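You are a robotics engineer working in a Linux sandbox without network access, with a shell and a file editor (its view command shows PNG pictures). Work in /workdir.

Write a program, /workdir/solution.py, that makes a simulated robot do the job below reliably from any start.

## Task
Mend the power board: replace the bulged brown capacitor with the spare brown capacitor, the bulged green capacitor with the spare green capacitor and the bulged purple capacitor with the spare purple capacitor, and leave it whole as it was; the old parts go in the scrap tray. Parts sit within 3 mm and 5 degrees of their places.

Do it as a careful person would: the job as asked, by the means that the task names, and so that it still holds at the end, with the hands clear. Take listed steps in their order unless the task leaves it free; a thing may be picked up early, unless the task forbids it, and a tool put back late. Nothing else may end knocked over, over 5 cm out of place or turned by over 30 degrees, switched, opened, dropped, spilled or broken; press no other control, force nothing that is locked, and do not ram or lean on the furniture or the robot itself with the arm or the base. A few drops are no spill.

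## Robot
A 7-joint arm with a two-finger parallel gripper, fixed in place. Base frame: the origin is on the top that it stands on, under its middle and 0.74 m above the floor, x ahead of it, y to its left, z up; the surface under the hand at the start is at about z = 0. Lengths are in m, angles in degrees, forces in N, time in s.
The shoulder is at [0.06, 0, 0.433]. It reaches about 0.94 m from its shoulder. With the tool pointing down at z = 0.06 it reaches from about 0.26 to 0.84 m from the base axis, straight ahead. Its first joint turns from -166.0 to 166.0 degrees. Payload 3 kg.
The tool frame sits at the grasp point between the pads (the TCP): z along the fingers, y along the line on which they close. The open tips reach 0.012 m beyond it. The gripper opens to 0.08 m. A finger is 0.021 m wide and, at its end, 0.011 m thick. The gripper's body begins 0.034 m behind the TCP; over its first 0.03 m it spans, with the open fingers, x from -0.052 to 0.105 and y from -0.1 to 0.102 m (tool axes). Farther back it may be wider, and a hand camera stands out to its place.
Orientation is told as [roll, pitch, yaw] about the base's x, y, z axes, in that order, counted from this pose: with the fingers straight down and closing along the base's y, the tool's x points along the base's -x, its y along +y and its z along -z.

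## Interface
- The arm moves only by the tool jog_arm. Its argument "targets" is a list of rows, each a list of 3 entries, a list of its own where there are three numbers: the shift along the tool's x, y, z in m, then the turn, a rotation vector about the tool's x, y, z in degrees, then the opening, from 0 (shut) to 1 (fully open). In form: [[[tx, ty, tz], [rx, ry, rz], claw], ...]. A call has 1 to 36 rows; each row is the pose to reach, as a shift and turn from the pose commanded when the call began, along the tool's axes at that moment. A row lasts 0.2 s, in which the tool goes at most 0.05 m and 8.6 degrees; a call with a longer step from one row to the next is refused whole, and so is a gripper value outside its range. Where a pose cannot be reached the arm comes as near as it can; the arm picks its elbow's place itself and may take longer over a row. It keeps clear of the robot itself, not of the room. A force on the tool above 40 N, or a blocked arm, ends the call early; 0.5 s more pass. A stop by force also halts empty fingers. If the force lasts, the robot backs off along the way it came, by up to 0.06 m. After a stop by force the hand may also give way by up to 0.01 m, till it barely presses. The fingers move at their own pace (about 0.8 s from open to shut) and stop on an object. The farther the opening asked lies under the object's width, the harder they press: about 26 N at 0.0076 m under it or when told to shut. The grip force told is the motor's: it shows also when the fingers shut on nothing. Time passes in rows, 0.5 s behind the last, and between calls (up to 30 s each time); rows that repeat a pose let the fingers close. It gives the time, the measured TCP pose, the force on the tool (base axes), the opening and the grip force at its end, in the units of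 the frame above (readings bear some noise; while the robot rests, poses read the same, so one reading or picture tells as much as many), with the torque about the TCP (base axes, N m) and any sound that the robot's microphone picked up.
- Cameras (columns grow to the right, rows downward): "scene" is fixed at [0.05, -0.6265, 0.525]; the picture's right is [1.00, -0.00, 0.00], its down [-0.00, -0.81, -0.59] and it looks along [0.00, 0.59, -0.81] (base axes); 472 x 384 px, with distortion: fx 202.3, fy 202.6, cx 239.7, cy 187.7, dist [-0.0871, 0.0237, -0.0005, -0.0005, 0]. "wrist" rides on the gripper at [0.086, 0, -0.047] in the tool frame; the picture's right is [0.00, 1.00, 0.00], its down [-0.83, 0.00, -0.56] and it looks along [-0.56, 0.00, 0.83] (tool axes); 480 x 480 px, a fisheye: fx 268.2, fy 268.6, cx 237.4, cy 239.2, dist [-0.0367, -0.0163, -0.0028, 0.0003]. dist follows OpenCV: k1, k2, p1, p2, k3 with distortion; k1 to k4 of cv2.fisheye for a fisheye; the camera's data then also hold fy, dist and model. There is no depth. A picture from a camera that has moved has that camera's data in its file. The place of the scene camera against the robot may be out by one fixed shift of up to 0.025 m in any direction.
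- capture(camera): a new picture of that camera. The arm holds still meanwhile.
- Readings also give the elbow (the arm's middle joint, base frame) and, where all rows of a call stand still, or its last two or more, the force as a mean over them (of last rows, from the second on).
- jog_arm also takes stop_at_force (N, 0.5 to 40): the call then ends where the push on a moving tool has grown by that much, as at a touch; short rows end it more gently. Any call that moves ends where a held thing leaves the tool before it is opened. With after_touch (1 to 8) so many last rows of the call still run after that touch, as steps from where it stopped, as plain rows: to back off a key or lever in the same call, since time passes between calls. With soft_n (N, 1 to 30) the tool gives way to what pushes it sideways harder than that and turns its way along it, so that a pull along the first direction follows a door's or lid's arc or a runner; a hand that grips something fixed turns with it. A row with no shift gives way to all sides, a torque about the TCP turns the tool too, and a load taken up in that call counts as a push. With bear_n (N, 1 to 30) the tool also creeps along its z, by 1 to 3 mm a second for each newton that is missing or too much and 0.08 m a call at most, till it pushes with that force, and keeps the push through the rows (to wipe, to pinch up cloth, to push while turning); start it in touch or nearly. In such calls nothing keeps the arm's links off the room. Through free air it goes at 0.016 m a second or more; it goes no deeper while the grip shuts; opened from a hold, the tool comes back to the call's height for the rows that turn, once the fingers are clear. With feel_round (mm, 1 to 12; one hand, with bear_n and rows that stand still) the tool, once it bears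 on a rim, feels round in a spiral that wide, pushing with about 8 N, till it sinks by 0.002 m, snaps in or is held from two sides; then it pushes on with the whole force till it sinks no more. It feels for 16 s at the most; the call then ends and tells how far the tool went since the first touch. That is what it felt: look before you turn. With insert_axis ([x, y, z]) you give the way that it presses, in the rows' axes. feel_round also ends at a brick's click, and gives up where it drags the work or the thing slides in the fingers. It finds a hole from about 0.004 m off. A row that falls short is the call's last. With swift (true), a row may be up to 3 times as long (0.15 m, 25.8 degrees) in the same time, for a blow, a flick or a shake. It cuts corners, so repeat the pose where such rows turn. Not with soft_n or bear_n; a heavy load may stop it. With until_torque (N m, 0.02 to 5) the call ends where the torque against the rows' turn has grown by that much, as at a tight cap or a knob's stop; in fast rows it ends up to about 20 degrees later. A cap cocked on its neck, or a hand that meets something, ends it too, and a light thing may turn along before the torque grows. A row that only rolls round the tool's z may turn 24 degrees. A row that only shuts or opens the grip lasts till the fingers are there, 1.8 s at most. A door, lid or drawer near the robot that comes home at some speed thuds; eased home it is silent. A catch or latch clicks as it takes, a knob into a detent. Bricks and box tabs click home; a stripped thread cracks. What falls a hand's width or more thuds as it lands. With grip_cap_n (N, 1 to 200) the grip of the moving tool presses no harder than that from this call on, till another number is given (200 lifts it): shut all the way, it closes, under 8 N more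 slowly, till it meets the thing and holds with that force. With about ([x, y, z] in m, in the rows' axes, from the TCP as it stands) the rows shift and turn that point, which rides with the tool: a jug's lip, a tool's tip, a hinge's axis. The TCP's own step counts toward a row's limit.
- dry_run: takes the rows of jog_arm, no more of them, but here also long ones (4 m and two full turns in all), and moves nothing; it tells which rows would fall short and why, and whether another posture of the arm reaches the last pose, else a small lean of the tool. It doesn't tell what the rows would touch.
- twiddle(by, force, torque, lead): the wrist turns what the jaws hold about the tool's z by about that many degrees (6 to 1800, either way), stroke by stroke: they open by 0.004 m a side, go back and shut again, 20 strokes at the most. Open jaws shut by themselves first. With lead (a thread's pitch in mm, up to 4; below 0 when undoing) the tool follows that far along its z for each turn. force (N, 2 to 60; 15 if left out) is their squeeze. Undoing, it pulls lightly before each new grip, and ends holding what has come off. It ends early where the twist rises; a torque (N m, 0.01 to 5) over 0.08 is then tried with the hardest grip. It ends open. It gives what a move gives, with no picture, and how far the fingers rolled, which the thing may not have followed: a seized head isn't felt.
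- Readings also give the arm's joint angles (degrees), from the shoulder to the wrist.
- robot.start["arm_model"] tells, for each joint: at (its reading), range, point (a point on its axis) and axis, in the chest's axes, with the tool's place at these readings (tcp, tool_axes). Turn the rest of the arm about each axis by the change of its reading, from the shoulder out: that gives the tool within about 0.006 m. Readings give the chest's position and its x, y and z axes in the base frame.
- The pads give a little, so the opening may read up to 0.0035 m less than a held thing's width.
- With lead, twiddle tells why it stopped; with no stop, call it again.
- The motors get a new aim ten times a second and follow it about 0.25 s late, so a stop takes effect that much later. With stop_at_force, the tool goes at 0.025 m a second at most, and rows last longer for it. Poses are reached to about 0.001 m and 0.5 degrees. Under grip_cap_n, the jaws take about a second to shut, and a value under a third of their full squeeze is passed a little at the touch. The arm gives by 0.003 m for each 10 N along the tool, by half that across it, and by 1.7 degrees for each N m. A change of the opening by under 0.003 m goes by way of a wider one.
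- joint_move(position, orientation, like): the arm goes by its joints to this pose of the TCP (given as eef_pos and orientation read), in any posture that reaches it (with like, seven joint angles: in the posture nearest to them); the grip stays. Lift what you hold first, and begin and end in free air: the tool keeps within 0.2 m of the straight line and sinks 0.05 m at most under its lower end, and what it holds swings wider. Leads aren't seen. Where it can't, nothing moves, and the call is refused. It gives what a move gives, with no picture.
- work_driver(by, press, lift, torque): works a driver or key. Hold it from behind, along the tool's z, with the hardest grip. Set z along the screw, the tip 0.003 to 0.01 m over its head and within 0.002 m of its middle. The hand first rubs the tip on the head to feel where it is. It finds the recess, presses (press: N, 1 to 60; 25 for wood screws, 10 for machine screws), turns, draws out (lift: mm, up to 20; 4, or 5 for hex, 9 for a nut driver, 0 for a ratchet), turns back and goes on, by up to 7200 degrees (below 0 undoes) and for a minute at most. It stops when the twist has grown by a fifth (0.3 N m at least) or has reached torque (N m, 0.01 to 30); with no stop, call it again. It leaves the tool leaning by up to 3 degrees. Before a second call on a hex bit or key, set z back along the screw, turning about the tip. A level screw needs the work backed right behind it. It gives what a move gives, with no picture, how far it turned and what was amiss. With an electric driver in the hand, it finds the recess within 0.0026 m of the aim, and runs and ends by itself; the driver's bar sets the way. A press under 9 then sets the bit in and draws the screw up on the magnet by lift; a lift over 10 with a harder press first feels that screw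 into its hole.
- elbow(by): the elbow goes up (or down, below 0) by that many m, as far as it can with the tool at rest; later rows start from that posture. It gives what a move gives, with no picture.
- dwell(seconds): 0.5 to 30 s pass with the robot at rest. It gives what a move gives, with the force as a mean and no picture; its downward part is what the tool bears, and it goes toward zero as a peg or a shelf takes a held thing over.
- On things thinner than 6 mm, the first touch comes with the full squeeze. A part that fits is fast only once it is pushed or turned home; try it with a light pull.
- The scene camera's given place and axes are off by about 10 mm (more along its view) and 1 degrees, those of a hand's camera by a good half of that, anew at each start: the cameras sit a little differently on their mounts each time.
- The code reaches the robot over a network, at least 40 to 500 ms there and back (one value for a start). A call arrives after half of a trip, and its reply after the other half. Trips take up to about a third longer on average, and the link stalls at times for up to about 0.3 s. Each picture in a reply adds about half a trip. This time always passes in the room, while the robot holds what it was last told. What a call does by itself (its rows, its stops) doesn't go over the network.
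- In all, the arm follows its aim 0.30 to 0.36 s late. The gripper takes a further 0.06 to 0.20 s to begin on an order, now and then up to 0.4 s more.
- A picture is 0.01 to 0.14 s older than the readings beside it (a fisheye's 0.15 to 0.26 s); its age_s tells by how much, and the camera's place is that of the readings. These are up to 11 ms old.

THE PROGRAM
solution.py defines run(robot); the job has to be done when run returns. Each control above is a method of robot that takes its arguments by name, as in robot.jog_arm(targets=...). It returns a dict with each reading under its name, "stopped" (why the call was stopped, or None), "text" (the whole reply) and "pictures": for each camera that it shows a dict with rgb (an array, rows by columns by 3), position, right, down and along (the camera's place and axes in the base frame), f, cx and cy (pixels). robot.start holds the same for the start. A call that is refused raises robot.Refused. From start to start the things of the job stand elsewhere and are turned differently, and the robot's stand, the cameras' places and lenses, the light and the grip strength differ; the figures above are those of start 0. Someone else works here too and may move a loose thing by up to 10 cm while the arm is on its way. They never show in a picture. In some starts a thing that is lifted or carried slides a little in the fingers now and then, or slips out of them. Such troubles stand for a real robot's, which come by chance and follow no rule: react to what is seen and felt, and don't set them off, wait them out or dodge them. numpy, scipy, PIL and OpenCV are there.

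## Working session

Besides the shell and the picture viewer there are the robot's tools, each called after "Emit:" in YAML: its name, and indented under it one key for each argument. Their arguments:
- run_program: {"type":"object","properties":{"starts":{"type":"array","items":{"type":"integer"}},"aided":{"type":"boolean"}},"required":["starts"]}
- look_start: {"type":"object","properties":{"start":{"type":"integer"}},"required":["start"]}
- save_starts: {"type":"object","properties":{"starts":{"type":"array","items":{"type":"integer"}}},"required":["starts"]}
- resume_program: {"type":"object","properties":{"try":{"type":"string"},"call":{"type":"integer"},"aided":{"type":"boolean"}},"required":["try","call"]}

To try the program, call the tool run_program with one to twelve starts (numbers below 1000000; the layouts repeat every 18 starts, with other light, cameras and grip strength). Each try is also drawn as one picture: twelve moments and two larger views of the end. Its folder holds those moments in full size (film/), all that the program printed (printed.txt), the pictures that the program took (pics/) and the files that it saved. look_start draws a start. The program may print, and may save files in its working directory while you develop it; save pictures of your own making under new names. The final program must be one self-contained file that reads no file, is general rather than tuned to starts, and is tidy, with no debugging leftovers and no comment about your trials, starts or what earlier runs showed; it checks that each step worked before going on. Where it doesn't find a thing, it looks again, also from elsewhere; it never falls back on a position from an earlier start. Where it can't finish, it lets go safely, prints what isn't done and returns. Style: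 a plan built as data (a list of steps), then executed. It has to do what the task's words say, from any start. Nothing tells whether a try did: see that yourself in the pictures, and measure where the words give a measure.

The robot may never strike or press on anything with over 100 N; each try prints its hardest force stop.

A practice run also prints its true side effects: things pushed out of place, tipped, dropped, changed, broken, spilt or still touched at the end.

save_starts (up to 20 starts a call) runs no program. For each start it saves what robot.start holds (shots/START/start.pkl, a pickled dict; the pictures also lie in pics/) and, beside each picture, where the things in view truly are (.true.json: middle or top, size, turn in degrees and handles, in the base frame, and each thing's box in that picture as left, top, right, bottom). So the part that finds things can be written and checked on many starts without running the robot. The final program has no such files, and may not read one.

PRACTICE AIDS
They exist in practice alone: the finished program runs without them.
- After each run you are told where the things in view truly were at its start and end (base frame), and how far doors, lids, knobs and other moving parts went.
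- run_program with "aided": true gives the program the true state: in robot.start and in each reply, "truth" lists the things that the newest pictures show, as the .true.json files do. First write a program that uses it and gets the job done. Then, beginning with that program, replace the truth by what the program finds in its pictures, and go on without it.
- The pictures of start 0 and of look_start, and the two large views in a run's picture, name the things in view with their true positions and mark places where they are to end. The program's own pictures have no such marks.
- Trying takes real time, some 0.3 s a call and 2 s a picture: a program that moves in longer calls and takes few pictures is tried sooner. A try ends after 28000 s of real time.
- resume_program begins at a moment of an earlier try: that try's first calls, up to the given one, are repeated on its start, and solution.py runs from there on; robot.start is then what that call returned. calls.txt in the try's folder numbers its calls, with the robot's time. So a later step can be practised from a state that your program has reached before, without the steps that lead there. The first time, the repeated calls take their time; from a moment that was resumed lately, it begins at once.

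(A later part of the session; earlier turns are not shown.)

```bash
cd /workdir/dev; ls; cat build.sh; wc -l s?_*.py; ls ../runs | tail -20
```

```text
build.sh
cal0.py
data.py
dbg.py
dbg2.py
e1.py
e10.py
e11.py
e12.py
e13.py
e2.py
e3.py
e4.py
e5.py
e6.py
e7.py
e8.py
e9.py
ed.py
grips.py
gripset.py
kin0.py
model.py
moved.py
s1_base.py
s2_motion.py
s3_picture.py
s4_find.py
s5_caps.py
s6_hand.py
s7_bench.py
s8_eyes.py
s9_job.py
stripes.py
t.py
tb.py
tr.py
view.py
x1.py
x2.py
x3.py
x4.py
xlib.py
cd /workdir/dev
if [ "$1" = final ]; then cat s[1-9]_*.py > ../solution.py; else cat s[1-9]_*.py dbg2.py $1 > ../solution.py; fi
python -c "import ast;ast.parse(open('../solution.py').read());exec(open('../solution.py').read())"; wc -l ../solution.py
  121 s1_base.py
  274 s2_motion.py
  136 s3_picture.py
  148 s4_find.py
  193 s5_caps.py
  140 s6_hand.py
  103 s7_bench.py
  190 s8_eyes.py
  633 s9_job.py
 1938 total
035_start12
035_start13
035_start14
035_start15
035_start16
035_start17
035_start2
035_start8
036_start12
037_start10
037_start16
038_start10
038_start16
039_start10
039_start13
039_start16
040_start10
040_start13
040_start16
040_start17
```

```bash
cd /workdir/dev; python tr.py 040_start10 -q | head -80
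```

```text
1 == look_over_table ()
5 == survey (0)
18     find_slab block([318.5  40.9] 21.6)
19     find_slab block([565.7 -90.1] -0.0)
20     find_slab block([589.3  31.6] 168.3)
21 >>> Done: find the board, the trays and the leaflet
22 == calibrate_camera ()
33   dry: would fall short: row 1 (row 1: the arm would meet the robot's body; short by 0.018 m and 117.0 degrees; another posture of the arm reaches the last p
48     find_slab block([321.3  29. ] 21.5)
49     find_slab block([556.7 -97.3] 179.8)
50     find_slab block([599.4  23.6] 168.1)
51 >>> Done: measure the board and find the bulged capacitors
52 == find_spare (brown)
53 == inspect ((spare brown) [ 527.1 -160.3    9. ])
63     fit_can (can(brown [ 528.3 -162.    10.1] 5) 0.807)
65 >>> Done: find the spare brown capacitor
66 == find_spare (green)
67 == inspect ((spare green) [692.7 -96.9   8. ])
76     fit_can (can(green [691.4 -97.7   8.1] 121) 0.772)
78 >>> Done: find the spare green capacitor
79 == find_spare (purple)
80 == inspect ((spare purple) [772.1 -40.5   6.5])
89     fit_can (can(purple [772.6 -42.7   7.7] 44) 0.769)
91 >>> Done: find the spare purple capacitor
92 == pick_up ((spare purple))
99     fit_can (can(purple [771.9 -42.9   7.7] 45) 0.753)
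120 >>> Done: dev
130   c101 t124 jog_a  [409.5  25.1  61.5] [  0   0 -24] F [ 0.2 -0.1 -0.1] op11.8 pop 
134     find_holes ([408.9  25.1  29.8] 0.799)
144 == inspect ((bulged purple) [616.6  20.   27. ])
153     fit_can (can(purple [611.4  34.7  11.2] 106) 0.819)
155 >>> Done: put the bulged purple capacitor in the scrap tray
156 == pick_up ((spare purple))
157 == inspect ((spare purple) [581.  -63.9   6.5])
166     fit_can (can(purple [587.  -42.1   8.9] 166) 0.877)
168 == drags ((spare purple))
176     fit_can (can(purple [587.4 -43.7   8.9] -16) 0.808)
181 == inspect ((spare purple) [583.  -57.6   8.9])
190     fit_can (can(purple [585.4 -49.7   8.3] -15) 0.912)
192 == drags ((spare purple))
200     fit_can (can(purple [585.6 -50.5   8.3] -16) 0.884)
205 == inspect ((spare purple) [532.9 -52.3   8.3])
214     fit_can (can(purple [548.7 -48.    7.6] 164) 0.894)
216 == drags ((spare purple))
224     fit_can (can(purple [548.7 -48.7   7.6] -16) 0.879)
227   c177 t226 jog_a {'bear_n': 3} [501.2 -45.4  24.8] [ 0  0 75] F [-4.  -1.3 18. ] op2.2  stopped in row 27: the force on the tool passed its limit at 40 N (the
229 == inspect ((spare purple) [496.2 -49.8   7.6])
238     fit_can (can(purple [511.7 -47.1   7.3] 165) 0.892)
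240 == drags ((spare purple))
247     fit_can (can(purple [512.  -47.8   7.3] -14) 0.885)
252 == inspect ((spare purple) [457.3 -57.7   7.3])
261     fit_can (can(purple [483.  -48.7   7.4] 159) 0.862)
264   dry: would fall short: row 1 (row 1: joint 7 at its end (1 is at the shoulder); short by 0.009 m and 13.0 degrees; another posture of the arm reaches the l
271     fit_can (can(purple [480.8 -48.2   7.4] -20) 0.491)
276 == lay_at_edge ()
287 == take_by_top ((spare purple))
288 == find_stripe ((spare purple))
300     fit_can (can(purple [ 289. -184.    7.] -89) 0.696)
301     stripe_of [ 779.5    8.6 -626.3]
303   dry: would fall short: row 1 (row 1: joint 2, 7 at its end (1 is at the shoulder); short by 0.047 m and 84.0 degrees; another posture of the arm reaches th
311     fit_can (can(purple [ 289.8 -184.8    7. ] -90) 0.76)
320     locate_grip (grip([-5.5  0.3 -3.3] l1.4 r128.5) 0.496)
321     find_roll (grip([-5.5  0.3 -3.3] l1.4 r113.5) 0.786)
323 == plug (board ((0.08 -0.036)) (180))
330     locate_grip (grip([-5.5  0.3 -3.3] l1.3 r113.5) 0.402)
331     find_roll (grip([-5.5  0.3 -3.3] l1.3 r115.2) 0.813)
335     locate_grip (grip([-5.5  0.3 -3.4] l1.2 r115.2) 0.367)
336     find_roll (grip([-5.5  0.3 -3.4] l1.2 r115.0) 0.819)
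337     find_holes ([407.8  25.3  29.8] 0.737)
338 == push_in (([411.9  21.8  47.3] (3, 3)) board)
341   c267 t350 jog_a {'bear_n': 10, 'feel_round': 3} [412.3  21.9  48.1] [  0  -1 137] F [ 1.   0.5 -0.6] op12.3 snap stopped in row 3: it sank and bears again, or is held from two sides; 
346     lid_at (0.00158 0.506)
353     stripe_of [-947.1 -320.8    0. ]
354 >>> Done: seat the spare purple capacitor
```

```bash
cd /workdir/dev; python tr.py 040_start10 160 260 | cut -c1-330; for s in 13 16 17; do python tr.py 040_start$s | grep -n "40 N" | cut -c1-300; done
```

```text
161   capture
163   c127 t152 joint  [597.8 -33.8  92.5] [0 5 0] F [ 0.2 -0.4 -0.7] op25.2  
165   capture
166     fit_can (can(purple [587.  -42.1   8.9] 166) 0.877)
168 == drags ((spare purple))
169   c130 t157 jog_a  [597.8 -33.5  92.4] [0 5 0] F [ 0.8 -0.2 -0.5] op0.1  
171   c132 t160 joint  [595.9 -38.8  81.9] [ 1  2 38] F [ 0.2  0.7 -0.1] op0.1  
172   c133 t162 joint  [592.4 -44.1  72.3] [ 0  0 75] F [-0.4 -0.6 -0.7] op0.1  
175   capture
176     fit_can (can(purple [587.4 -43.7   8.9] -16) 0.808)
177   c137 t165 jog_a  [593.2 -41.8  46.8] [ 0  0 75] F [ 0.4 -0.8  0.8] op0.1  
178   c138 t168 jog_a {'stop_at_force': 2.0} [592.8 -43.8  24.7] [ 0  0 75] F [ 1.  -0.2 -0.1] op0.1  stopped in row 9: the force on the tool changed by as much as was aske
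179   c139 t170 jog_a {'bear_n': 3} [589.1 -58.8  24.9] [ 0  0 75] F [-1.1 -0.7  2.2] op0.1  
180   c140 t172 jog_a  [587.7 -59.3  68.9] [ 0  0 75] F [-0.7  0.4  0. ] op0.1  
181 == inspect ((spare purple) [583.  -57.6   8.9])
183   c142 t175 joint  [614.6 -16.9  99.8] [ 0 34 45] F [ 0.4 -0.8  0.3] op0.1  
185   capture
187   c146 t178 joint  [595.8 -41.9  92.8] [0 5 0] F [ 0.6 -0.6 -0.1] op0.1  
189   capture
190     fit_can (can(purple [585.4 -49.7   8.3] -15) 0.912)
192 == drags ((spare purple))
193   c149 t182 jog_a  [595.6 -41.7  92.6] [0 5 0] F [-0.6  0.6  0.2] op0.1  
195   c151 t185 joint  [594.1 -45.6  81.5] [ 2  2 38] F [-0.5 -0.2 -0.2] op0.1  
196   c152 t187 joint  [591.9 -47.9  71.4] [ 0  0 75] F [-0.4  0.6  0.6] op0.1  
199   capture
200     fit_can (can(purple [585.6 -50.5   8.3] -16) 0.884)
201   c156 t189 jog_a  [589.9 -47.6  47.9] [ 0  0 75] F [-0.5 -0.1  0. ] op0.1  
202   c157 t192 jog_a {'stop_at_force': 2.0} [592.9 -48.7  24.9] [ 0  0 75] F [ 0.6 -0.8 -0.1] op0.1  stopped in row 9: the force on the tool changed by as much as was aske
203   c158 t198 jog_a {'bear_n': 3} [540.9 -51.5  24.9] [ 0  0 75] F [ 1.5 -1.2  3.3] op0.1  
204   c159 t200 jog_a  [538.6 -50.7  69.7] [ 0  0 75] F [0.3 0.4 0.7] op0.1  
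205 == inspect ((spare purple) [532.9 -52.3   8.3])
207   c161 t203 joint  [564.6 -10.9 100.3] [ 0 34 45] F [ 0.3 -0.4  1. ] op0.1  
209   capture
211   c165 t206 joint  [559.4 -40.   92.6] [0 5 0] F [ 0.3 -0.4 -0.4] op0.1  
213   capture
214     fit_can (can(purple [548.7 -48.    7.6] 164) 0.894)
216 == drags ((spare purple))
217   c168 t209 jog_a  [559.5 -39.9  92.6] [0 5 0] F [ 0.3  0.  -1. ] op0.1  
219   c170 t213 joint  [555.4 -42.   81.3] [ 1  2 38] F [-0.4 -0.4 -0.4] op0.1  
220   c171 t214 joint  [549.9 -42.3  71.2] [ 0  0 75] F [-0.3 -0.3 -0.3] op0.1  
223   capture
224     fit_can (can(purple [548.7 -48.7   7.6] -16) 0.879)
225   c175 t217 jog_a  [550.2 -41.8  46.1] [ 0  0 75] F [ 0.  -0.1  0.2] op0.1  
226   c176 t220 jog_a {'stop_at_force': 2.0} [550.9 -42.2  24.7] [ 0  0 75] F [-0.4  0.5  1.3] op0.1  stopped in row 8: the force on the tool changed by as much as was aske
227   c177 t226 jog_a {'bear_n': 3} [501.2 -45.4  24.8] [ 0  0 75] F [-4.  -1.3 18. ] op2.2  stopped in row 27: the force on the tool passed its limit at 40 N (the
228   c178 t227 jog_a  [501.1 -45.1  70.7] [ 0  0 75] F [-0.1  0.1 -0.6] op0.0  
229 == inspect ((spare purple) [496.2 -49.8   7.6])
231   c180 t230 joint  [527.6  -8.8 100.1] [ 0 34 45] F [ 0.1 -0.5  0.7] op0.0  
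233   capture
235   c184 t234 joint  [522.3 -39.4  92.3] [0 5 0] F [0.  0.3 0.9] op0.0  
237   capture
238     fit_can (can(purple [511.7 -47.1   7.3] 165) 0.892)
240 == drags ((spare purple))
241   c187 t237 jog_a  [522.2 -39.2  92.2] [0 5 0] F [-0.2 -0.1 -1.3] op0.0  
243   c189 t241 joint  [507.1 -39.7  70.2] [  0   0 -90] F [ 0.5  0.9 -0.2] op0.0  
246   capture
247     fit_can (can(purple [512.  -47.8   7.3] -14) 0.885)
248   c193 t244 jog_a  [506.8 -39.6  46.7] [  0   0 -90] F [-0.9  0.3  0.1] op0.0  
249   c194 t246 jog_a {'stop_at_force': 2.0} [508.  -39.3  24.8] [  0   0 -90] F [-0.3  0.7  0.6] op0.0  stopped in row 8: the force on the tool changed by as much as was aske
250   c195 t253 jog_a {'bear_n': 3} [452.6 -50.3  22.2] [  0   0 -90] F [-0.2 -0.2  0.5] op0.0  
251   c196 t254 jog_a  [453.4 -49.5  66.9] [  0   0 -90] F [-0.6 -0.2  0.4] op0.0  
252 == inspect ((spare purple) [457.3 -57.7   7.3])
254   c198 t257 joint  [ 463.7 -108.6  100.2] [  0  34 -90] F [-0.1 -0.5  0.4] op0.0  
256   capture
258   c202 t261 joint  [489.1 -59.7  92. ] [  0   5 -90] F [ 0.  -0.1 -0.4] op0.0  
260   capture
134:200   c155 t222 jog_a {'bear_n': 3} [433.6 313.2  25. ] [   0    0 -150] F [-0.7  0.2 -0.2] op3.3  stopped in row 11: the force on the tool passed its limit at 40 N (the
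77:114   c86 t125 jog_a {'stop_at_force': 4.0} [607.6  63.3  25. ] [  0   0 -77] F [-0.3  0.  -0.7] op0.0  stopped in row 9: the force on the tool passed its limit at 40 N (the 
```

```bash
cd /workdir/dev; cat s9_job.py
```

```text
# --------------------------------------------------------------------------- the work

GRIP_DEPTH = 0.003
PICK_HEIGHT = FINGER_TIP + 0.0025
LEVEL_FINGER_HEIGHT = 0.0113
EDGE_MARGIN = 0.012
HOVER = 0.045
LEVER_TILTS = (33, 30, 27)
FOAM_HOLES = (0.0, -0.04, 0.04)
TRIALS = {  # after a miss: the shift along the tool's x and y and the twist with which to try again
    BOARD: ((0, 0, 0), (0, 0, 0), (0, 0, 4), (0, 0, -4)),
    FOAM: ((0, 0, 0), (0.0016, 0, 0), (-0.0016, 0, 0), (0, 0.0016, 0), (0, -0.0016, 0), (0.003, 0, 0), (-0.003, 0, 0)),
}


def lifted(pose, rise):
    return pose[0] + rise * UP, pose[1]


def down_to(pose, rise=HOVER):
    """The way straight down to a pose."""
    return [lifted(pose, rise), pose]


def openings_for(kind):
    """Openings with which to come down over a capacitor, the roomiest first."""
    return [2 * (kind.radius + clearance) for clearance in (0.004, 0.0025, 0.0015)]


class Job:
    """The steps of the plan.  Each does what is still missing, so it may be repeated after a setback."""

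    def __init__(self, robot):
        self.robot, self.bench = robot, Bench()
        self.arm = Arm(robot, self.bench)
        self.eyes = Eyes(robot, self.arm, self.bench)
        self.socket = {}     # for each kind, the socket to be mended
        self.held = None     # the name (role, kind) of what is in the fingers
        self.grip = None     # how it stands there, if it is held by its top
        self.across = None   # how it lies there (tool frame), if it is held by its side
        self.missing = {}    # where capacitors that have to be found again were last
        self.caution = 0     # grows with repeated setbacks: more room is asked for, and other grasps are tried
        self.dead_ends = []  # grips with which the arm did not get to the socket
        self.scrapped, self.seated = set(), set()

    # ---- getting to know the table

    def look_over_table(self):
        arm, bench = self.arm, self.bench
        arm.jaws = FULL_OPENING
        arm.jog(at_height(arm.position, max(arm.position[2], bench.ceiling + 0.08)))
        if bench.table is None:
            scene = self.robot.capture(camera="scene")["pictures"]["scene"]
            bench.table = find_table([Picture(scene["rgb"], Camera(scene))]) or find_table([self.eyes.picture()])
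            if bench.table is None:
                raise Setback("the table's edge is not to be seen")
            arm.jog(at_height(bench.from_edge(0.52, 0.18), arm.position[2]))
        pictures = []
        for shift in (0.0, 0.08, -0.08):
            pictures += self.eyes.survey(shift)
            if pictures and self.eyes.find_large_things(pictures):
                bench.ceiling = None
                return
        raise Setback("the board, the trays and the leaflet are not all to be seen")

    def calibrate_camera(self):
        """Find how the camera sits on the hand from the board's rim, seen from several sides."""
        bench, camera = self.bench, self.eyes.camera
        mount, pictures = (camera.offset, camera.axes), self.eyes.board_views()
        if len(pictures) < 3:
            raise Setback("the board cannot be seen from enough sides")
        board, agree = fit_rim(pictures, BOARD, bench.slabs[BOARD], (16, 8, 3, 3), calibrate=True)
        if agree.sum(1).min() < 45:
            camera.offset, camera.axes = mount
            self.eyes.find_again(BOARD)
            raise Setback("the views of the board do not agree")
        self.eyes.find_large_things(self.eyes.overview)
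        bench.slabs[BOARD] = board
        self.eyes.orient_board(pictures)
        for kind in KINDS:
            rust = [top_tint(pictures, kind, bench.socket(kind, index) + kind.length * UP)[0] for index in (0, 1)]
            if not abs(rust[0] - rust[1]) > 0.12:
                raise Setback(f"it is not clear which {kind.colour} capacitor is bulged")
            self.socket[kind] = int(np.argmax(rust))

    def find_spare(self, kind):
        self.locate((SPARE, kind))

    def locate(self, name):
        return self.bench.loose.get(name) or self.eyes.find_loose(name, self.missing.get(name))

    def mislay(self, name, point, what):
        self.bench.loose.pop(name, None)
        self.missing[name] = point
        return Setback(f"the {name[0]} {name[1].colour} capacitor {what}")

    def require_in_place(self, slab, picture):
        if not self.eyes.track(slab, picture):
            self.arm.jog(self.arm.position + 0.03 * UP)
            self.eyes.find_again(slab)
            raise Setback(f"the {slab.shade} has moved")

    # ---- holding

    def fingers_full(self, kind):
        return self.arm.jaws == 0 and abs(self.arm.opening - 2 * kind.radius + 0.001) < 0.003

    def close_on(self, name):
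        self.arm.set_jaws(0.0)
        if not self.fingers_full(name[1]):
            self.arm.rest()
        if not self.fingers_full(name[1]):
            self.arm.set_jaws(max(self.arm.opening, 2 * name[1].radius) + 0.005)
            return False
        self.held = name
        self.bench.loose.pop(name, None)
        self.arm.load = spheres([0.0], [0.0], [0.006], name[1].radius)
        return True

    def grasp_at(self, pose, name):
        """Come down to the pose and close the fingers; tell whether they hold the capacitor."""
        self.lower(pose)
        return self.arm.position[2] < pose[0][2] + 0.003 and self.close_on(name)

    def hold_upright(self, grip):
        self.grip, kind = grip, grip.kind
        depths = np.linspace(kind.radius, kind.length + LEG - kind.radius, 3)[:, None]
        self.arm.load = np.column_stack([grip.points(-depths * UP), np.full(3, kind.radius)])

    def forget_load(self):
        self.held = self.grip = self.across = None
        self.arm.load = np.zeros((0, 4))

    def let_go(self, clearance):
        self.arm.set_jaws(2 * self.held[1].radius + 2 * clearance)
        self.forget_load()

    def require_held(self):
        if self.held and not self.fingers_full(self.held[1]):
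            name = self.held
            self.forget_load()
            raise self.mislay(name, self.arm.position, "has slipped out of the fingers")

    def lower(self, pose, force=4.0, step=0.005):
        """Move gently to a pose; tell whether nothing was in the way."""
        return self.arm.jog(*pose, step=step, stop_at_force=force)

    def lift(self, rise=HOVER, step=0.015):
        self.arm.jog(*lifted(self.arm.aim, rise), step=step)
        self.require_held()

    def recover(self):
        """After a setback: take note of a lost load, and get the hand up out of what stands about."""
        self.arm.rest()
        try:
            self.require_held()
        except Setback as setback:
            print(setback)
        if self.arm.position[2] < 0.1:
            self.arm.jog(at_height(self.arm.position, min(self.arm.position[2] + HOVER, 0.1)), step=0.01)

    # ---- picking up

    def side_grasps(self, can):
        """Tool poses, with penalties, that take a lying capacitor from above."""
        height = max(self.bench.floor_under(can.centre) + PICK_HEIGHT, can.centre[2] + 0.005)
        for heading in heading_of(can.axis) + np.array([0, 180]):
            for lean in (0, -7, 7, -14, 14):
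                for along in (0.0, -0.004, 0.004, -0.008, 0.008):
                    position = at_height(can.centre + can.axis * along, height + 0.0002 * abs(lean))
                    yield abs(lean) / 4 + abs(along) * 150, (position, hand_axes(heading) @ turn("x", lean))

    def top_grasps(self, can):
        """Tool poses, with penalties, that take a standing capacitor so that it can go into its socket."""
        for roll in range(0, 360, 15):
            grip = Grip(can.kind, np.array([0.0, 0.0, -GRIP_DEPTH]), roll=roll)
            penalty = 0.0 if can.stripe is None else self.socket_cost(grip)
            if np.isfinite(penalty):
                yield penalty, grip.tool_pose(can.top - can.kind.length * UP, 0 if can.stripe is None else heading_of(can.stripe))

    def lever_grasps(self, can, along):
        """For a wedged capacitor: penalties, grasps that close along the rim, and the poses that lever it out."""
        foot = at_height(can.centre, FOAM.top)
        for heading in heading_of(along) + np.array([90, 270, 80, 100, 260, 280]):
            pose = can.top - GRIP_DEPTH * UP, hand_axes(heading)
            grip = Grip(can.kind, -GRIP_DEPTH * UP, roll=0 if can.stripe is None else heading_of(can.stripe @ pose[1]))
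            penalty = abs(wrap(heading - heading_of(along) - 90, 180)) / 10 + min(self.socket_cost(grip), 3.0)
            for towards in (pose[1][:, 1], -pose[1][:, 1]):
                if self.bench.slabs[FOAM].distance_in_plan(foot + towards * 0.024) < 0.011:
                    for tilt in LEVER_TILTS:
                        pivot, tilting = foot + towards * can.kind.radius, turn_by(np.cross(UP, towards) * tilt)
                        levered = pivot + tilting @ (pose[0] - pivot), tilting @ pose[1]
                        yield penalty + max(LEVER_TILTS) - tilt + self.arm.random.uniform(0, 1), pose, levered

    def drags(self, name):
        """Penalties and first and last poses with which the shut fingers roll and slide a capacitor into the open."""
        bench, can = self.bench, self.bench.loose[name]
        side, outline, floor = side_of(can.axis), rim_of(can.block())[0], bench.floor_under(can.centre)
        least = min(bench.room_in_plan(outline, floor, name), 0.002) - 0.0005
        for slide, roll in lattice([0, -0.02, 0.02, -0.05, 0.05], np.linspace(-0.012, 0.012, 7)).reshape(-1, 2):
            shift = can.axis * slide + side * roll
            before, after = (bench.room_in_plan(place, floor, name, 0.011) for place in (can.centre, can.centre + shift))
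            swept = outline + shift * np.linspace(0.25, 1, 4)[:, None, None]
            if (after > before + 0.002 and bench.floor_under(can.centre + shift) == floor
                    and bench.room_in_plan(swept, floor, name) > least):
                for along, offset in lattice([-0.006, 0.0, 0.006], np.linspace(-0.006, 0.006, 5)).reshape(-1, 2):
                    first = can.centre + can.axis * along + side * offset + (can.kind.radius + FINGER_TIP) * UP
                    for axes in map(hand_axes, range(0, 360, 15) if abs(offset + roll) < 0.0105 else ()):
                        penalty = max(0.03 - after, 0) * 1000 + abs(slide) * 50 + self.arm.random.uniform(0, 1)
                        yield penalty, (first, axes), (first + shift + side * roll, axes)

    def hover_over(self, grasps, openings, target, ignoring):
        """Of (penalty, pose, further poses), take the best that leaves room and go above it; return its poses."""
        grasps = sorted(((penalty + self.arm.random.uniform(0, 2 * self.caution), poses) for penalty, *poses in grasps),
                        key=lambda grasp: grasp[0])
        for opening in openings:
            rooms = (min(self.bench.finger_room(pose, opening, ignoring) for pose in poses[:1 if opening else 2])
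                     for _, poses in grasps)
            ways = list(islice(((penalty + max(0.006 - room, 0) * 500, down_to(poses[0]) + poses[1:])
                                for (penalty, poses), room in zip(grasps, rooms) if room > 0.001), 100))
            ways = sorted(((penalty + self.eyes.blindness(target, way[0]), way) for penalty, way in ways),
                          key=lambda way: way[0])
            for first in range(0, len(ways), 12):
                self.arm.set_jaws(opening)
                try:
                    return ways[first + self.arm.reach(ways[first:first + 12])][1][1:]
                except NoWay:
                    continue
        raise NoWay("the hand has no room at the capacitor")

    def make_room(self, name):
        """Drag a lying capacitor away from what keeps the fingers from grasping it; return it as it then lies."""
        arm, opening = self.arm, openings_for(name[1])[1] + 0.005 * self.caution
        for _ in range(5):
            can = self.locate(name)
            if can.standing or any(self.bench.finger_room(pose, opening, name) > 0.001 for _, pose in self.side_grasps(can)):
                break
            try:
                first, last = self.hover_over(self.drags(name), [0.0], can.centre, name)
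            except NoWay:
                break
            self.require_still_there(name)
            arm.jog(*lifted(first, 0.02))
            self.lower(lifted(first, -0.004), force=2.0, step=0.003)
            if abs(arm.position[2] - first[0][2]) < 0.003:
                arm.jog(arm.aim[0] + last[0] - first[0], step=0.002, bear_n=3)
            self.lift()
            self.mislay(name, can.centre + last[0] - first[0], "has been dragged")
        return self.locate(name)

    def require_still_there(self, name):
        place, can = self.bench.loose[name].centre, self.eyes.confirm(name)
        if not can:
            raise self.mislay(name, place, "is no longer where it was")
        return can

    def see_stripe(self, name):
        place, can = self.bench.loose[name].centre, self.eyes.find_stripe(name)
        if not can:
            raise self.mislay(name, place, "does not show from its sides")
        return can

    def pick_up(self, name):
        arm, can = self.arm, self.make_room(name)
        if can.standing and can.stripe is None and name[0] == SPARE:
            can = self.see_stripe(name)
        rim = self.bench.rim_under(can)
        grasps = (self.lever_grasps(can, rim) if rim is not None
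                  else self.top_grasps(can) if can.standing else self.side_grasps(can))
        poses = self.hover_over(grasps, openings_for(can.kind), can.centre, name)
        seen = self.require_still_there(name)
        twist = turn("z", wrap(heading_of(seen.axis) - heading_of(can.axis)))
        pose, *levered = [(seen.centre + twist @ (position - can.centre), twist @ axes) for position, axes in poses]
        arm.jog(*lifted(pose, HOVER - 0.015))
        if not self.grasp_at(pose, name):
            raise self.mislay(name, can.centre, "could not be grasped")
        inside = (seen.centre - arm.position) @ arm.axes * [1, 0, 1]
        if seen.standing:
            roll = 0.0 if seen.stripe is None else heading_of(seen.stripe @ arm.axes)
            self.hold_upright(Grip(can.kind, inside - can.kind.length / 2 * UP, roll=roll))
        else:
            self.across = Can(can.kind, inside, seen.axis @ arm.axes)
        if levered:
            self.lever_out(*levered)
        else:
            self.lift(step=0.008)

    def lever_out(self, tilted):
        """Tilt the held capacitor till its legs are free, and see that the foam has stayed behind."""
        arm, name, upright = self.arm, self.held, self.arm.aim
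        arm.jog(*tilted, step=0.0015)
        self.lift(0.022, step=0.002)
        if not self.eyes.track(FOAM, self.eyes.picture()):
            arm.jog(*tilted, step=0.003)
            arm.jog(*upright, step=0.002)
            self.let_go(0.004)
< truncated lines 297-319 >
...[2]), axes
        arm.jog(*lifted(pose, 0.03))
        if self.grasp_at(pose, name):
            self.hold_upright(Grip(kind, (top[2] - BOARD.top - kind.length) * UP))
        arm.jog(*lifted(pose, 0.015), step=0.003)
        arm.jog(*lifted(pose, HOVER + 0.005), step=0.015)
        if self.holes_at(BOARD, kind.sockets[socket[1]], kind, self.eyes.picture()) is not None:
            bench.emptied.add(socket)
        self.require_held()
        if socket not in bench.emptied or not self.held:
            raise self.mislay(name, top, "has not come out")

    def holes_at(self, slab, place, kind, picture):
        """The middle of the open pair of holes at a place of a slab; None if they don't show."""
        self.eyes.track(slab, picture)
        block = self.bench.slabs[slab]
        middle, darkness = find_holes(picture, block.world(np.array([*place, 0.0])), block.heading, kind.pitch)
        return middle if darkness > 0.35 else None

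    def scrap_old(self, kind):
        if kind in self.scrapped:
            return
        arm, bench, name = self.arm, self.bench, (OLD, kind)

        def spot():
            tray = bench.slabs[TRAY]
            places = tray.world(lattice(np.linspace(-0.035, 0.035, 5), [-0.012, 0.0, 0.012], [0.0]).reshape(-1, 3))
            room = np.min([-tray.distance_in_plan(places) - 0.012]
                          + [can.block().distance_in_plan(places) for can in bench.loose.values()], axis=0)
            return at_height(places[room.argmax()], TRAY_FLOOR + 0.001 + below)

        below = kind.length + LEG - GRIP_DEPTH - 0.002 if self.grip else PICK_HEIGHT
        arm.reach([(0.0, down_to((spot(), hand_axes(heading)), 0.06)) for heading in ALL_ROUND])
        self.require_held()
        self.require_in_place(TRAY, self.eyes.picture())
        pose = spot(), arm.axes
        arm.jog(*lifted(pose, 0.035))
        self.require_held()
        self.lower(lifted(pose, -0.002), force=3.0)
        self.let_go(0.006)
        self.lift(0.07)
        self.missing[name] = pose[0]
        if bench.slabs[TRAY].distance_in_plan(self.locate(name).centre) > -0.005:
            raise Setback(f"the bulged {kind.colour} capacitor is not in the scrap tray")
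        self.scrapped.add(kind)

    # ---- the spare capacitor

    def take_spare(self, kind):
        if self.held is None and kind not in self.seated:
            self.pick_up((SPARE, kind))

    def level_grasp(self, top, heading):
        """The level tool pose that takes a capacitor, lying at the table's edge, by its top."""
        return at_height(top + level(heading) * GRIP_DEPTH, LEVEL_FINGER_HEIGHT + 0.001), hand_axes(heading, 90)

    def edge_places(self, kind):
        """Free places, with penalties, for the top of a capacitor at the front edge where the level hand reaches."""
        bench, places = self.bench, []
        for along in np.arange(0.2, 0.66, 0.03):
            top = bench.from_edge(along, EDGE_MARGIN)
            needed = Block(top + level(bench.inward) * 0.02, bench.inward, (0.025, kind.radius + 0.025), 0.005)
            room = min(block.distance(rim_of(needed)[0]).min() for block in bench.things())
            options = room > 0.004 and self.arm.options(down_to(self.level_grasp(top, bench.inward)), 0.03, 0.002)
            if options:
                places.append((options[0][0] + max(0.04 - room, 0) * 60, top))
        return sorted(places, key=lambda place: place[0])[:4]

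    def lay_at_edge(self):
        """Lay the capacitor that is held by its side at the front edge, with its top outward."""
        arm, bench, name, across = self.arm, self.bench, self.held, self.across
        kind, outward = across.kind, -level(bench.inward)
        axes = hand_axes(bench.inward + 180 * (across.axis[0] > 0))

        def pose(top):
            centre = at_height(top - outward * kind.length / 2, kind.radius)
            return centre - axes @ across.centre, axes

        places = self.edge_places(kind)
        top = places[arm.reach([(penalty, down_to(pose(top))) for penalty, top in places])][1]
        self.require_held()
        top = top + self.eyes.track_edge(top + outward * EDGE_MARGIN)
        arm.jog(*lifted(pose(top), 0.02))
        self.require_held()
        self.lower(lifted(pose(top), -0.0005), force=3.0, step=0.004)
        self.let_go(0.004)
        self.lift()
        bench.loose[name] = Can(kind, at_height(top - outward * kind.length / 2, kind.radius), outward)

    def take_by_top(self, name):
        """Grasp the capacitor at the edge with the hand level, so that it points along the fingers."""
        arm, bench, kind = self.arm, self.bench, name[1]

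        def pose(can):
            return self.level_grasp(can.top, bench.inward + np.clip(wrap(heading_of(-can.axis) - bench.inward), -5, 5))

        can = self.see_stripe(name)
        arm.set_jaws(2 * kind.radius + 0.012)
        arm.reach([(0.0, down_to(pose(can), 0.035))], margin=0.002)
        goal = pose(self.require_still_there(name))
        arm.jog(*lifted(goal, 0.02))
        touched = not self.lower(lifted(goal, -0.005), force=3.0, step=0.003) and arm.stopped
        arm.rest()
        table = arm.position[2] - LEVEL_FINGER_HEIGHT if touched else 0.0
        if table > 0.004:
            raise self.mislay(name, can.centre, "is in the way of the fingers")
        arm.jog(goal[0] + table * UP, goal[1])
        if not self.close_on(name):
            raise self.mislay(name, can.centre, "could not be grasped by its top")
        top = (at_height(goal[0] - goal[1][:, 2] * GRIP_DEPTH, table + kind.radius) - arm.position) @ arm.axes
        self.hold_upright(Grip(kind, top * [1, 0, 1], roll=heading_of(can.stripe @ arm.axes)))
        self.lift(0.04)

    def stand_spare_up(self, kind):
        """Get the spare into the fingers by its top, and see how it sits there."""
        if kind in self.seated or self.measured:
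            return
        if self.across:
            self.lay_at_edge()
            self.take_by_top((SPARE, kind))
        self.measure_grip([self.eyes.picture()])

    @property
    def measured(self):
        return self.grip is not None and self.grip.measured

    def measure_grip(self, pictures):
        self.require_held()
        grip, contrast = locate_grip(pictures, self.grip)
        grip, match = find_roll(pictures, grip)
        if contrast < 0.2 or match < 0.3:
            self.put_down()
            raise Setback(f"the sound top of the spare {grip.kind.colour} capacitor does not show in the fingers")
        self.hold_upright(replace(grip, measured=True))

    def socket_cost(self, grip):
        """How awkward it is to seat a capacitor with this grip; infinite if it can't be done."""
        bench, socket = self.bench, (grip.kind, self.socket[grip.kind])
        pose, opening = grip.tool_pose(bench.socket(*socket), bench.slabs[BOARD].heading + 180), 2 * grip.kind.radius + 0.004
        room = bench.finger_room(pose, opening, socket)
        tried = any(other.kind == grip.kind and abs(wrap(other.roll - grip.roll)) < 10 for other in self.dead_ends)
        options = room > 0.001 and abs(grip.lean) < 20 and not tried and self.arm.options(down_to(pose), opening)
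        return options[0][0] + max(0.005 - room, 0) * 500 if options and self.arm.can_hold(pose) else np.inf

    def turn_spare_for_socket(self, kind):
        """If the hand has no room at the socket with this grip, stand the spare in the foam and grasp it anew."""
        if kind in self.seated or np.isfinite(self.socket_cost(self.grip)):
            return
        self.stand_in_foam()
        self.pick_up((SPARE, kind))
        self.measure_grip([self.eyes.picture()])

    def stand_in_foam(self):
        bench, name, kind = self.bench, self.held, self.held[1]
        pictures = self.eyes.look(bench.slabs[FOAM].world(np.zeros(3)), 0.2, 15)
        if not pictures:
            raise Setback("the foam cannot be seen")
        self.require_in_place(FOAM, pictures[0])
        foam = bench.slabs[FOAM]

        def fits(x):
            darkness = {pitch: find_holes(pictures[0], foam.world(np.array([x, 0, 0])), foam.heading, pitch)[1]
                        for pitch in {other.pitch for other in KINDS}}
            return darkness[kind.pitch] - max(value for pitch, value in darkness.items() if pitch != kind.pitch)

        foot, stripe = self.plug(FOAM, [(x, 0.0) for x in FOAM_HOLES if fits(x) > 0.05], (0, 180))
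        self.let_go(0.004)
        self.lift()
        bench.loose[name] = Can(kind, foot + kind.length / 2 * UP, UP, level(stripe))

    def plug(self, slab, places, stripes):
        """Push the legs into one of a slab's pairs of holes; return where, and the stripe's heading."""
        arm, bench, kind = self.arm, self.bench, self.grip.kind
        block = bench.slabs[slab]
        choices = [(place, stripe) for place in places for stripe in stripes]
        poses = [self.grip.tool_pose(block.world(np.array([*place, 0.0])), block.heading + stripe) for place, stripe in choices]
        crowding = [max(0.006 - bench.finger_room(pose, arm.opening + 0.008, None), 0) * 500 for pose in poses]
        place, stripe = choices[arm.reach([(penalty, down_to(pose)) for penalty, pose in zip(crowding, poses)])]
        self.require_held()
        pictures = [self.eyes.picture()]
        self.require_in_place(slab, pictures[0])
        self.measure_grip(pictures)
        foot = bench.slabs[slab].world(np.array([*place, 0.0]))
        for *shift, twist in TRIALS[slab]:
            self.lower(self.grip.tool_pose(foot + 0.022 * UP, bench.slabs[slab].heading + stripe), force=6.0)
            pictures.append(self.eyes.picture())
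            self.measure_grip(pictures)
            foot = self.holes_at(slab, place, kind, pictures[-1])
            if foot is None:
                raise Setback(f"the holes for the {kind.colour} capacitor do not show")
            heading = bench.slabs[slab].heading + stripe
            if self.push_in(self.grip.tool_pose(foot + arm.axes[:, :2] @ shift, heading + twist), slab):
                return foot, heading
            pictures.clear()
            self.lift(0.012, step=0.004)
        self.lift()
        self.put_down()
        raise Setback(f"the legs of the spare {kind.colour} capacitor do not go in")

    def push_in(self, pose, slab):
        """Bring the tool down to the pose; tell whether the legs went in, which in the board ends with a snap."""
        arm = self.arm
        self.lower(lifted(pose, LEG + 0.003))
        self.lower(lifted(pose, -0.002), force=3.0, step=0.003)
        if slab is FOAM:
            return arm.position[2] < pose[0][2] + 0.002
        if "snap" not in arm.heard:
            arm.bear_down(10, feel_round=3)
        return "snap" in arm.heard

    def seat_spare(self, kind):
        if kind in self.seated:
            return
        bench, name, socket = self.bench, self.held, (kind, self.socket[kind])
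        try:
            self.plug(BOARD, [kind.sockets[socket[1]]], (180,))
        except NoWay:
            self.dead_ends += [self.grip] * (self.grip is not None)
            raise
        self.let_go(0.0025)
        self.lift(step=0.008)
        if not self.sits_well(kind, self.eyes.picture()):
            raise self.mislay(name, bench.socket(*socket), "does not sit in its socket")
        can, minus = Can(kind, bench.socket(*socket) + kind.length / 2 * UP, UP), bench.slabs[BOARD].heading + 180
        bench.loose[name] = replace(can, stripe=-level(minus))
        if not self.eyes.stripe_points(can, minus):
            raise Setback(f"the spare {kind.colour} capacitor sits the wrong way round")
        del bench.loose[name]
        bench.emptied.discard(socket)
        self.seated.add(kind)

    def sits_well(self, kind, picture):
        self.eyes.track(BOARD, picture)
        top = self.bench.socket(kind, self.socket[kind]) + kind.length * UP
        offset, contrast = lid_at(picture, kind, top)
        return offset < 0.0025 and contrast > 0.3 and top_tint([picture], kind, top)[0] < 0.12

    # ---- ending

    def put_down(self):
        """Lay what is in the fingers on the table by the front edge."""
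        if self.held is None:
            return
        if self.across:
            return self.lay_at_edge()
        arm, name, grip = self.arm, self.held, self.grip
        ways = [(penalty, down_to(self.level_grasp(top, self.bench.inward))) for penalty, top in self.edge_places(grip.kind)]
        pose = ways[arm.reach(ways, margin=0.002)][1][-1]
        self.lower(lifted(pose, -0.002), force=3.0)
        self.require_held()
        self.let_go(0.005)
        self.lift()
        self.missing[name] = pose[0] + pose[1][:, 2] * 0.015

    def check_board(self):
        pictures = self.eyes.board_views(((0.22, 34, 270), (0.22, 25, 90), (0.25, 34, 180)))
        if not pictures:
            raise Setback("the board cannot be seen")
        self.require_in_place(BOARD, pictures[-1])
        for kind in KINDS:
            if not any(self.sits_well(kind, picture) for picture in pictures):
                raise Setback(f"the new {kind.colour} capacitor does not look seated")

    def withdraw(self):
        self.arm.jog(at_height(self.arm.position, max(self.arm.position[2], 0.15)))


# --------------------------------------------------------------------------- the plan

TRIES = 8


def stages_for(kind):
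    return [
        (f"put the bulged {kind.colour} capacitor in the scrap tray", [Job.take_out_old, Job.scrap_old], (kind,)),
        (f"seat the spare {kind.colour} capacitor",
         [Job.take_spare, Job.stand_spare_up, Job.turn_spare_for_socket, Job.seat_spare], (kind,)),
    ]


PLAN = [  # what a stage is for, its steps and their arguments; after a setback a stage begins again
    ("find the board, the trays and the leaflet", [Job.look_over_table], ()),
    ("measure the board and find the bulged capacitors", [Job.calibrate_camera], ()),
    *((f"find the spare {kind.colour} capacitor", [Job.find_spare], (kind,)) for kind in KINDS),
    *(stage for kind in KINDS for stage in stages_for(kind)),
    ("check the mended board", [Job.check_board], ()),
]


def carry_out(job, steps, arguments):
    """Do a stage's steps, again after each setback; tell whether they came off."""
    for setbacks in range(TRIES):
        job.caution = int(np.clip(setbacks - 1, 0, 3))
        try:
            for step in steps:
                step(job, *arguments)
            return True
        except Lost as setback:
            print(setback)
            return False
        except (Setback, job.robot.Refused) as setback:
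            print(setback)
            job.recover()
    return False


def run(robot):
    job = Job(robot)
    for index, (purpose, steps, arguments) in enumerate(PLAN):
        if not carry_out(job, steps, arguments):
            carry_out(job, [Job.put_down], ())
            print("Not done:", "; ".join(stage[0] for stage in PLAN[index:]))
            break
        print("Done:", purpose)
    job.withdraw()
```

```bash
cd /workdir/dev; sed -n 290,325p s9_job.py; for s in 10 13 16 17; do echo == $s; grep -n -i "force" ../runs/040_start$s/calls.txt | tail -3 | cut -c1-200; done; ls ../runs/040_start10 ../runs/040_start10/film
```

```text
        arm, name, upright = self.arm, self.held, self.arm.aim
        arm.jog(*tilted, step=0.0015)
        self.lift(0.022, step=0.002)
        if not self.eyes.track(FOAM, self.eyes.picture()):
            arm.jog(*tilted, step=0.003)
            arm.jog(*upright, step=0.002)
            self.let_go(0.004)
            self.lift()
            self.eyes.find_again(FOAM)
            raise self.mislay(name, upright[0], "does not come out of the foam")
        arm.jog(*lifted(upright, HOVER), step=0.008)
        self.require_held()

    # ---- the old capacitor

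    def take_out_old(self, kind):
        arm, bench, name, socket = self.arm, self.bench, (OLD, kind), (kind, self.socket[kind])
        if self.held == name or kind in self.scrapped:
            return
        if socket in bench.emptied:
            if bench.slabs[TRAY].distance_in_plan(self.locate(name).centre) < -0.008:
                self.scrapped.add(kind)
            else:
                self.pick_up(name)
            return
        top = bench.socket(*socket) + (kind.length - GRIP_DEPTH - 0.002) * UP
        grasps = [(0.0, (top, hand_axes(bench.slabs[BOARD].heading + heading))) for heading in range(0, 360, 15)]
        axes = self.hover_over(grasps, openings_for(kind), top + 0.01 * UP, socket)[0][1]
        self.require_in_place(BOARD, self.eyes.picture())
        pose = at_height(bench.socket(*socket), top[2]), axes
        arm.jog(*lifted(pose, 0.03))
        if self.grasp_at(pose, name):
            self.hold_upright(Grip(kind, (top[2] - BOARD.top - kind.length) * UP))
        arm.jog(*lifted(pose, 0.015), step=0.003)
        arm.jog(*lifted(pose, HOVER + 0.005), step=0.015)
        if self.holes_at(BOARD, kind.sockets[socket[1]], kind, self.eyes.picture()) is not None:
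== 10
== 13
== 16
== 17
../runs/040_start10:
calls.txt
film
film.png
log.pkl
pics
printed.txt
solution.py

../runs/040_start10/film:
00_0s.png
01_18s.png
02_37s.png
03_61s.png
04_85s.png
05_110s.png
06_130s.png
07_162s.png
08_203s.png
09_254s.png
10_302s.png
11_365s.png
```

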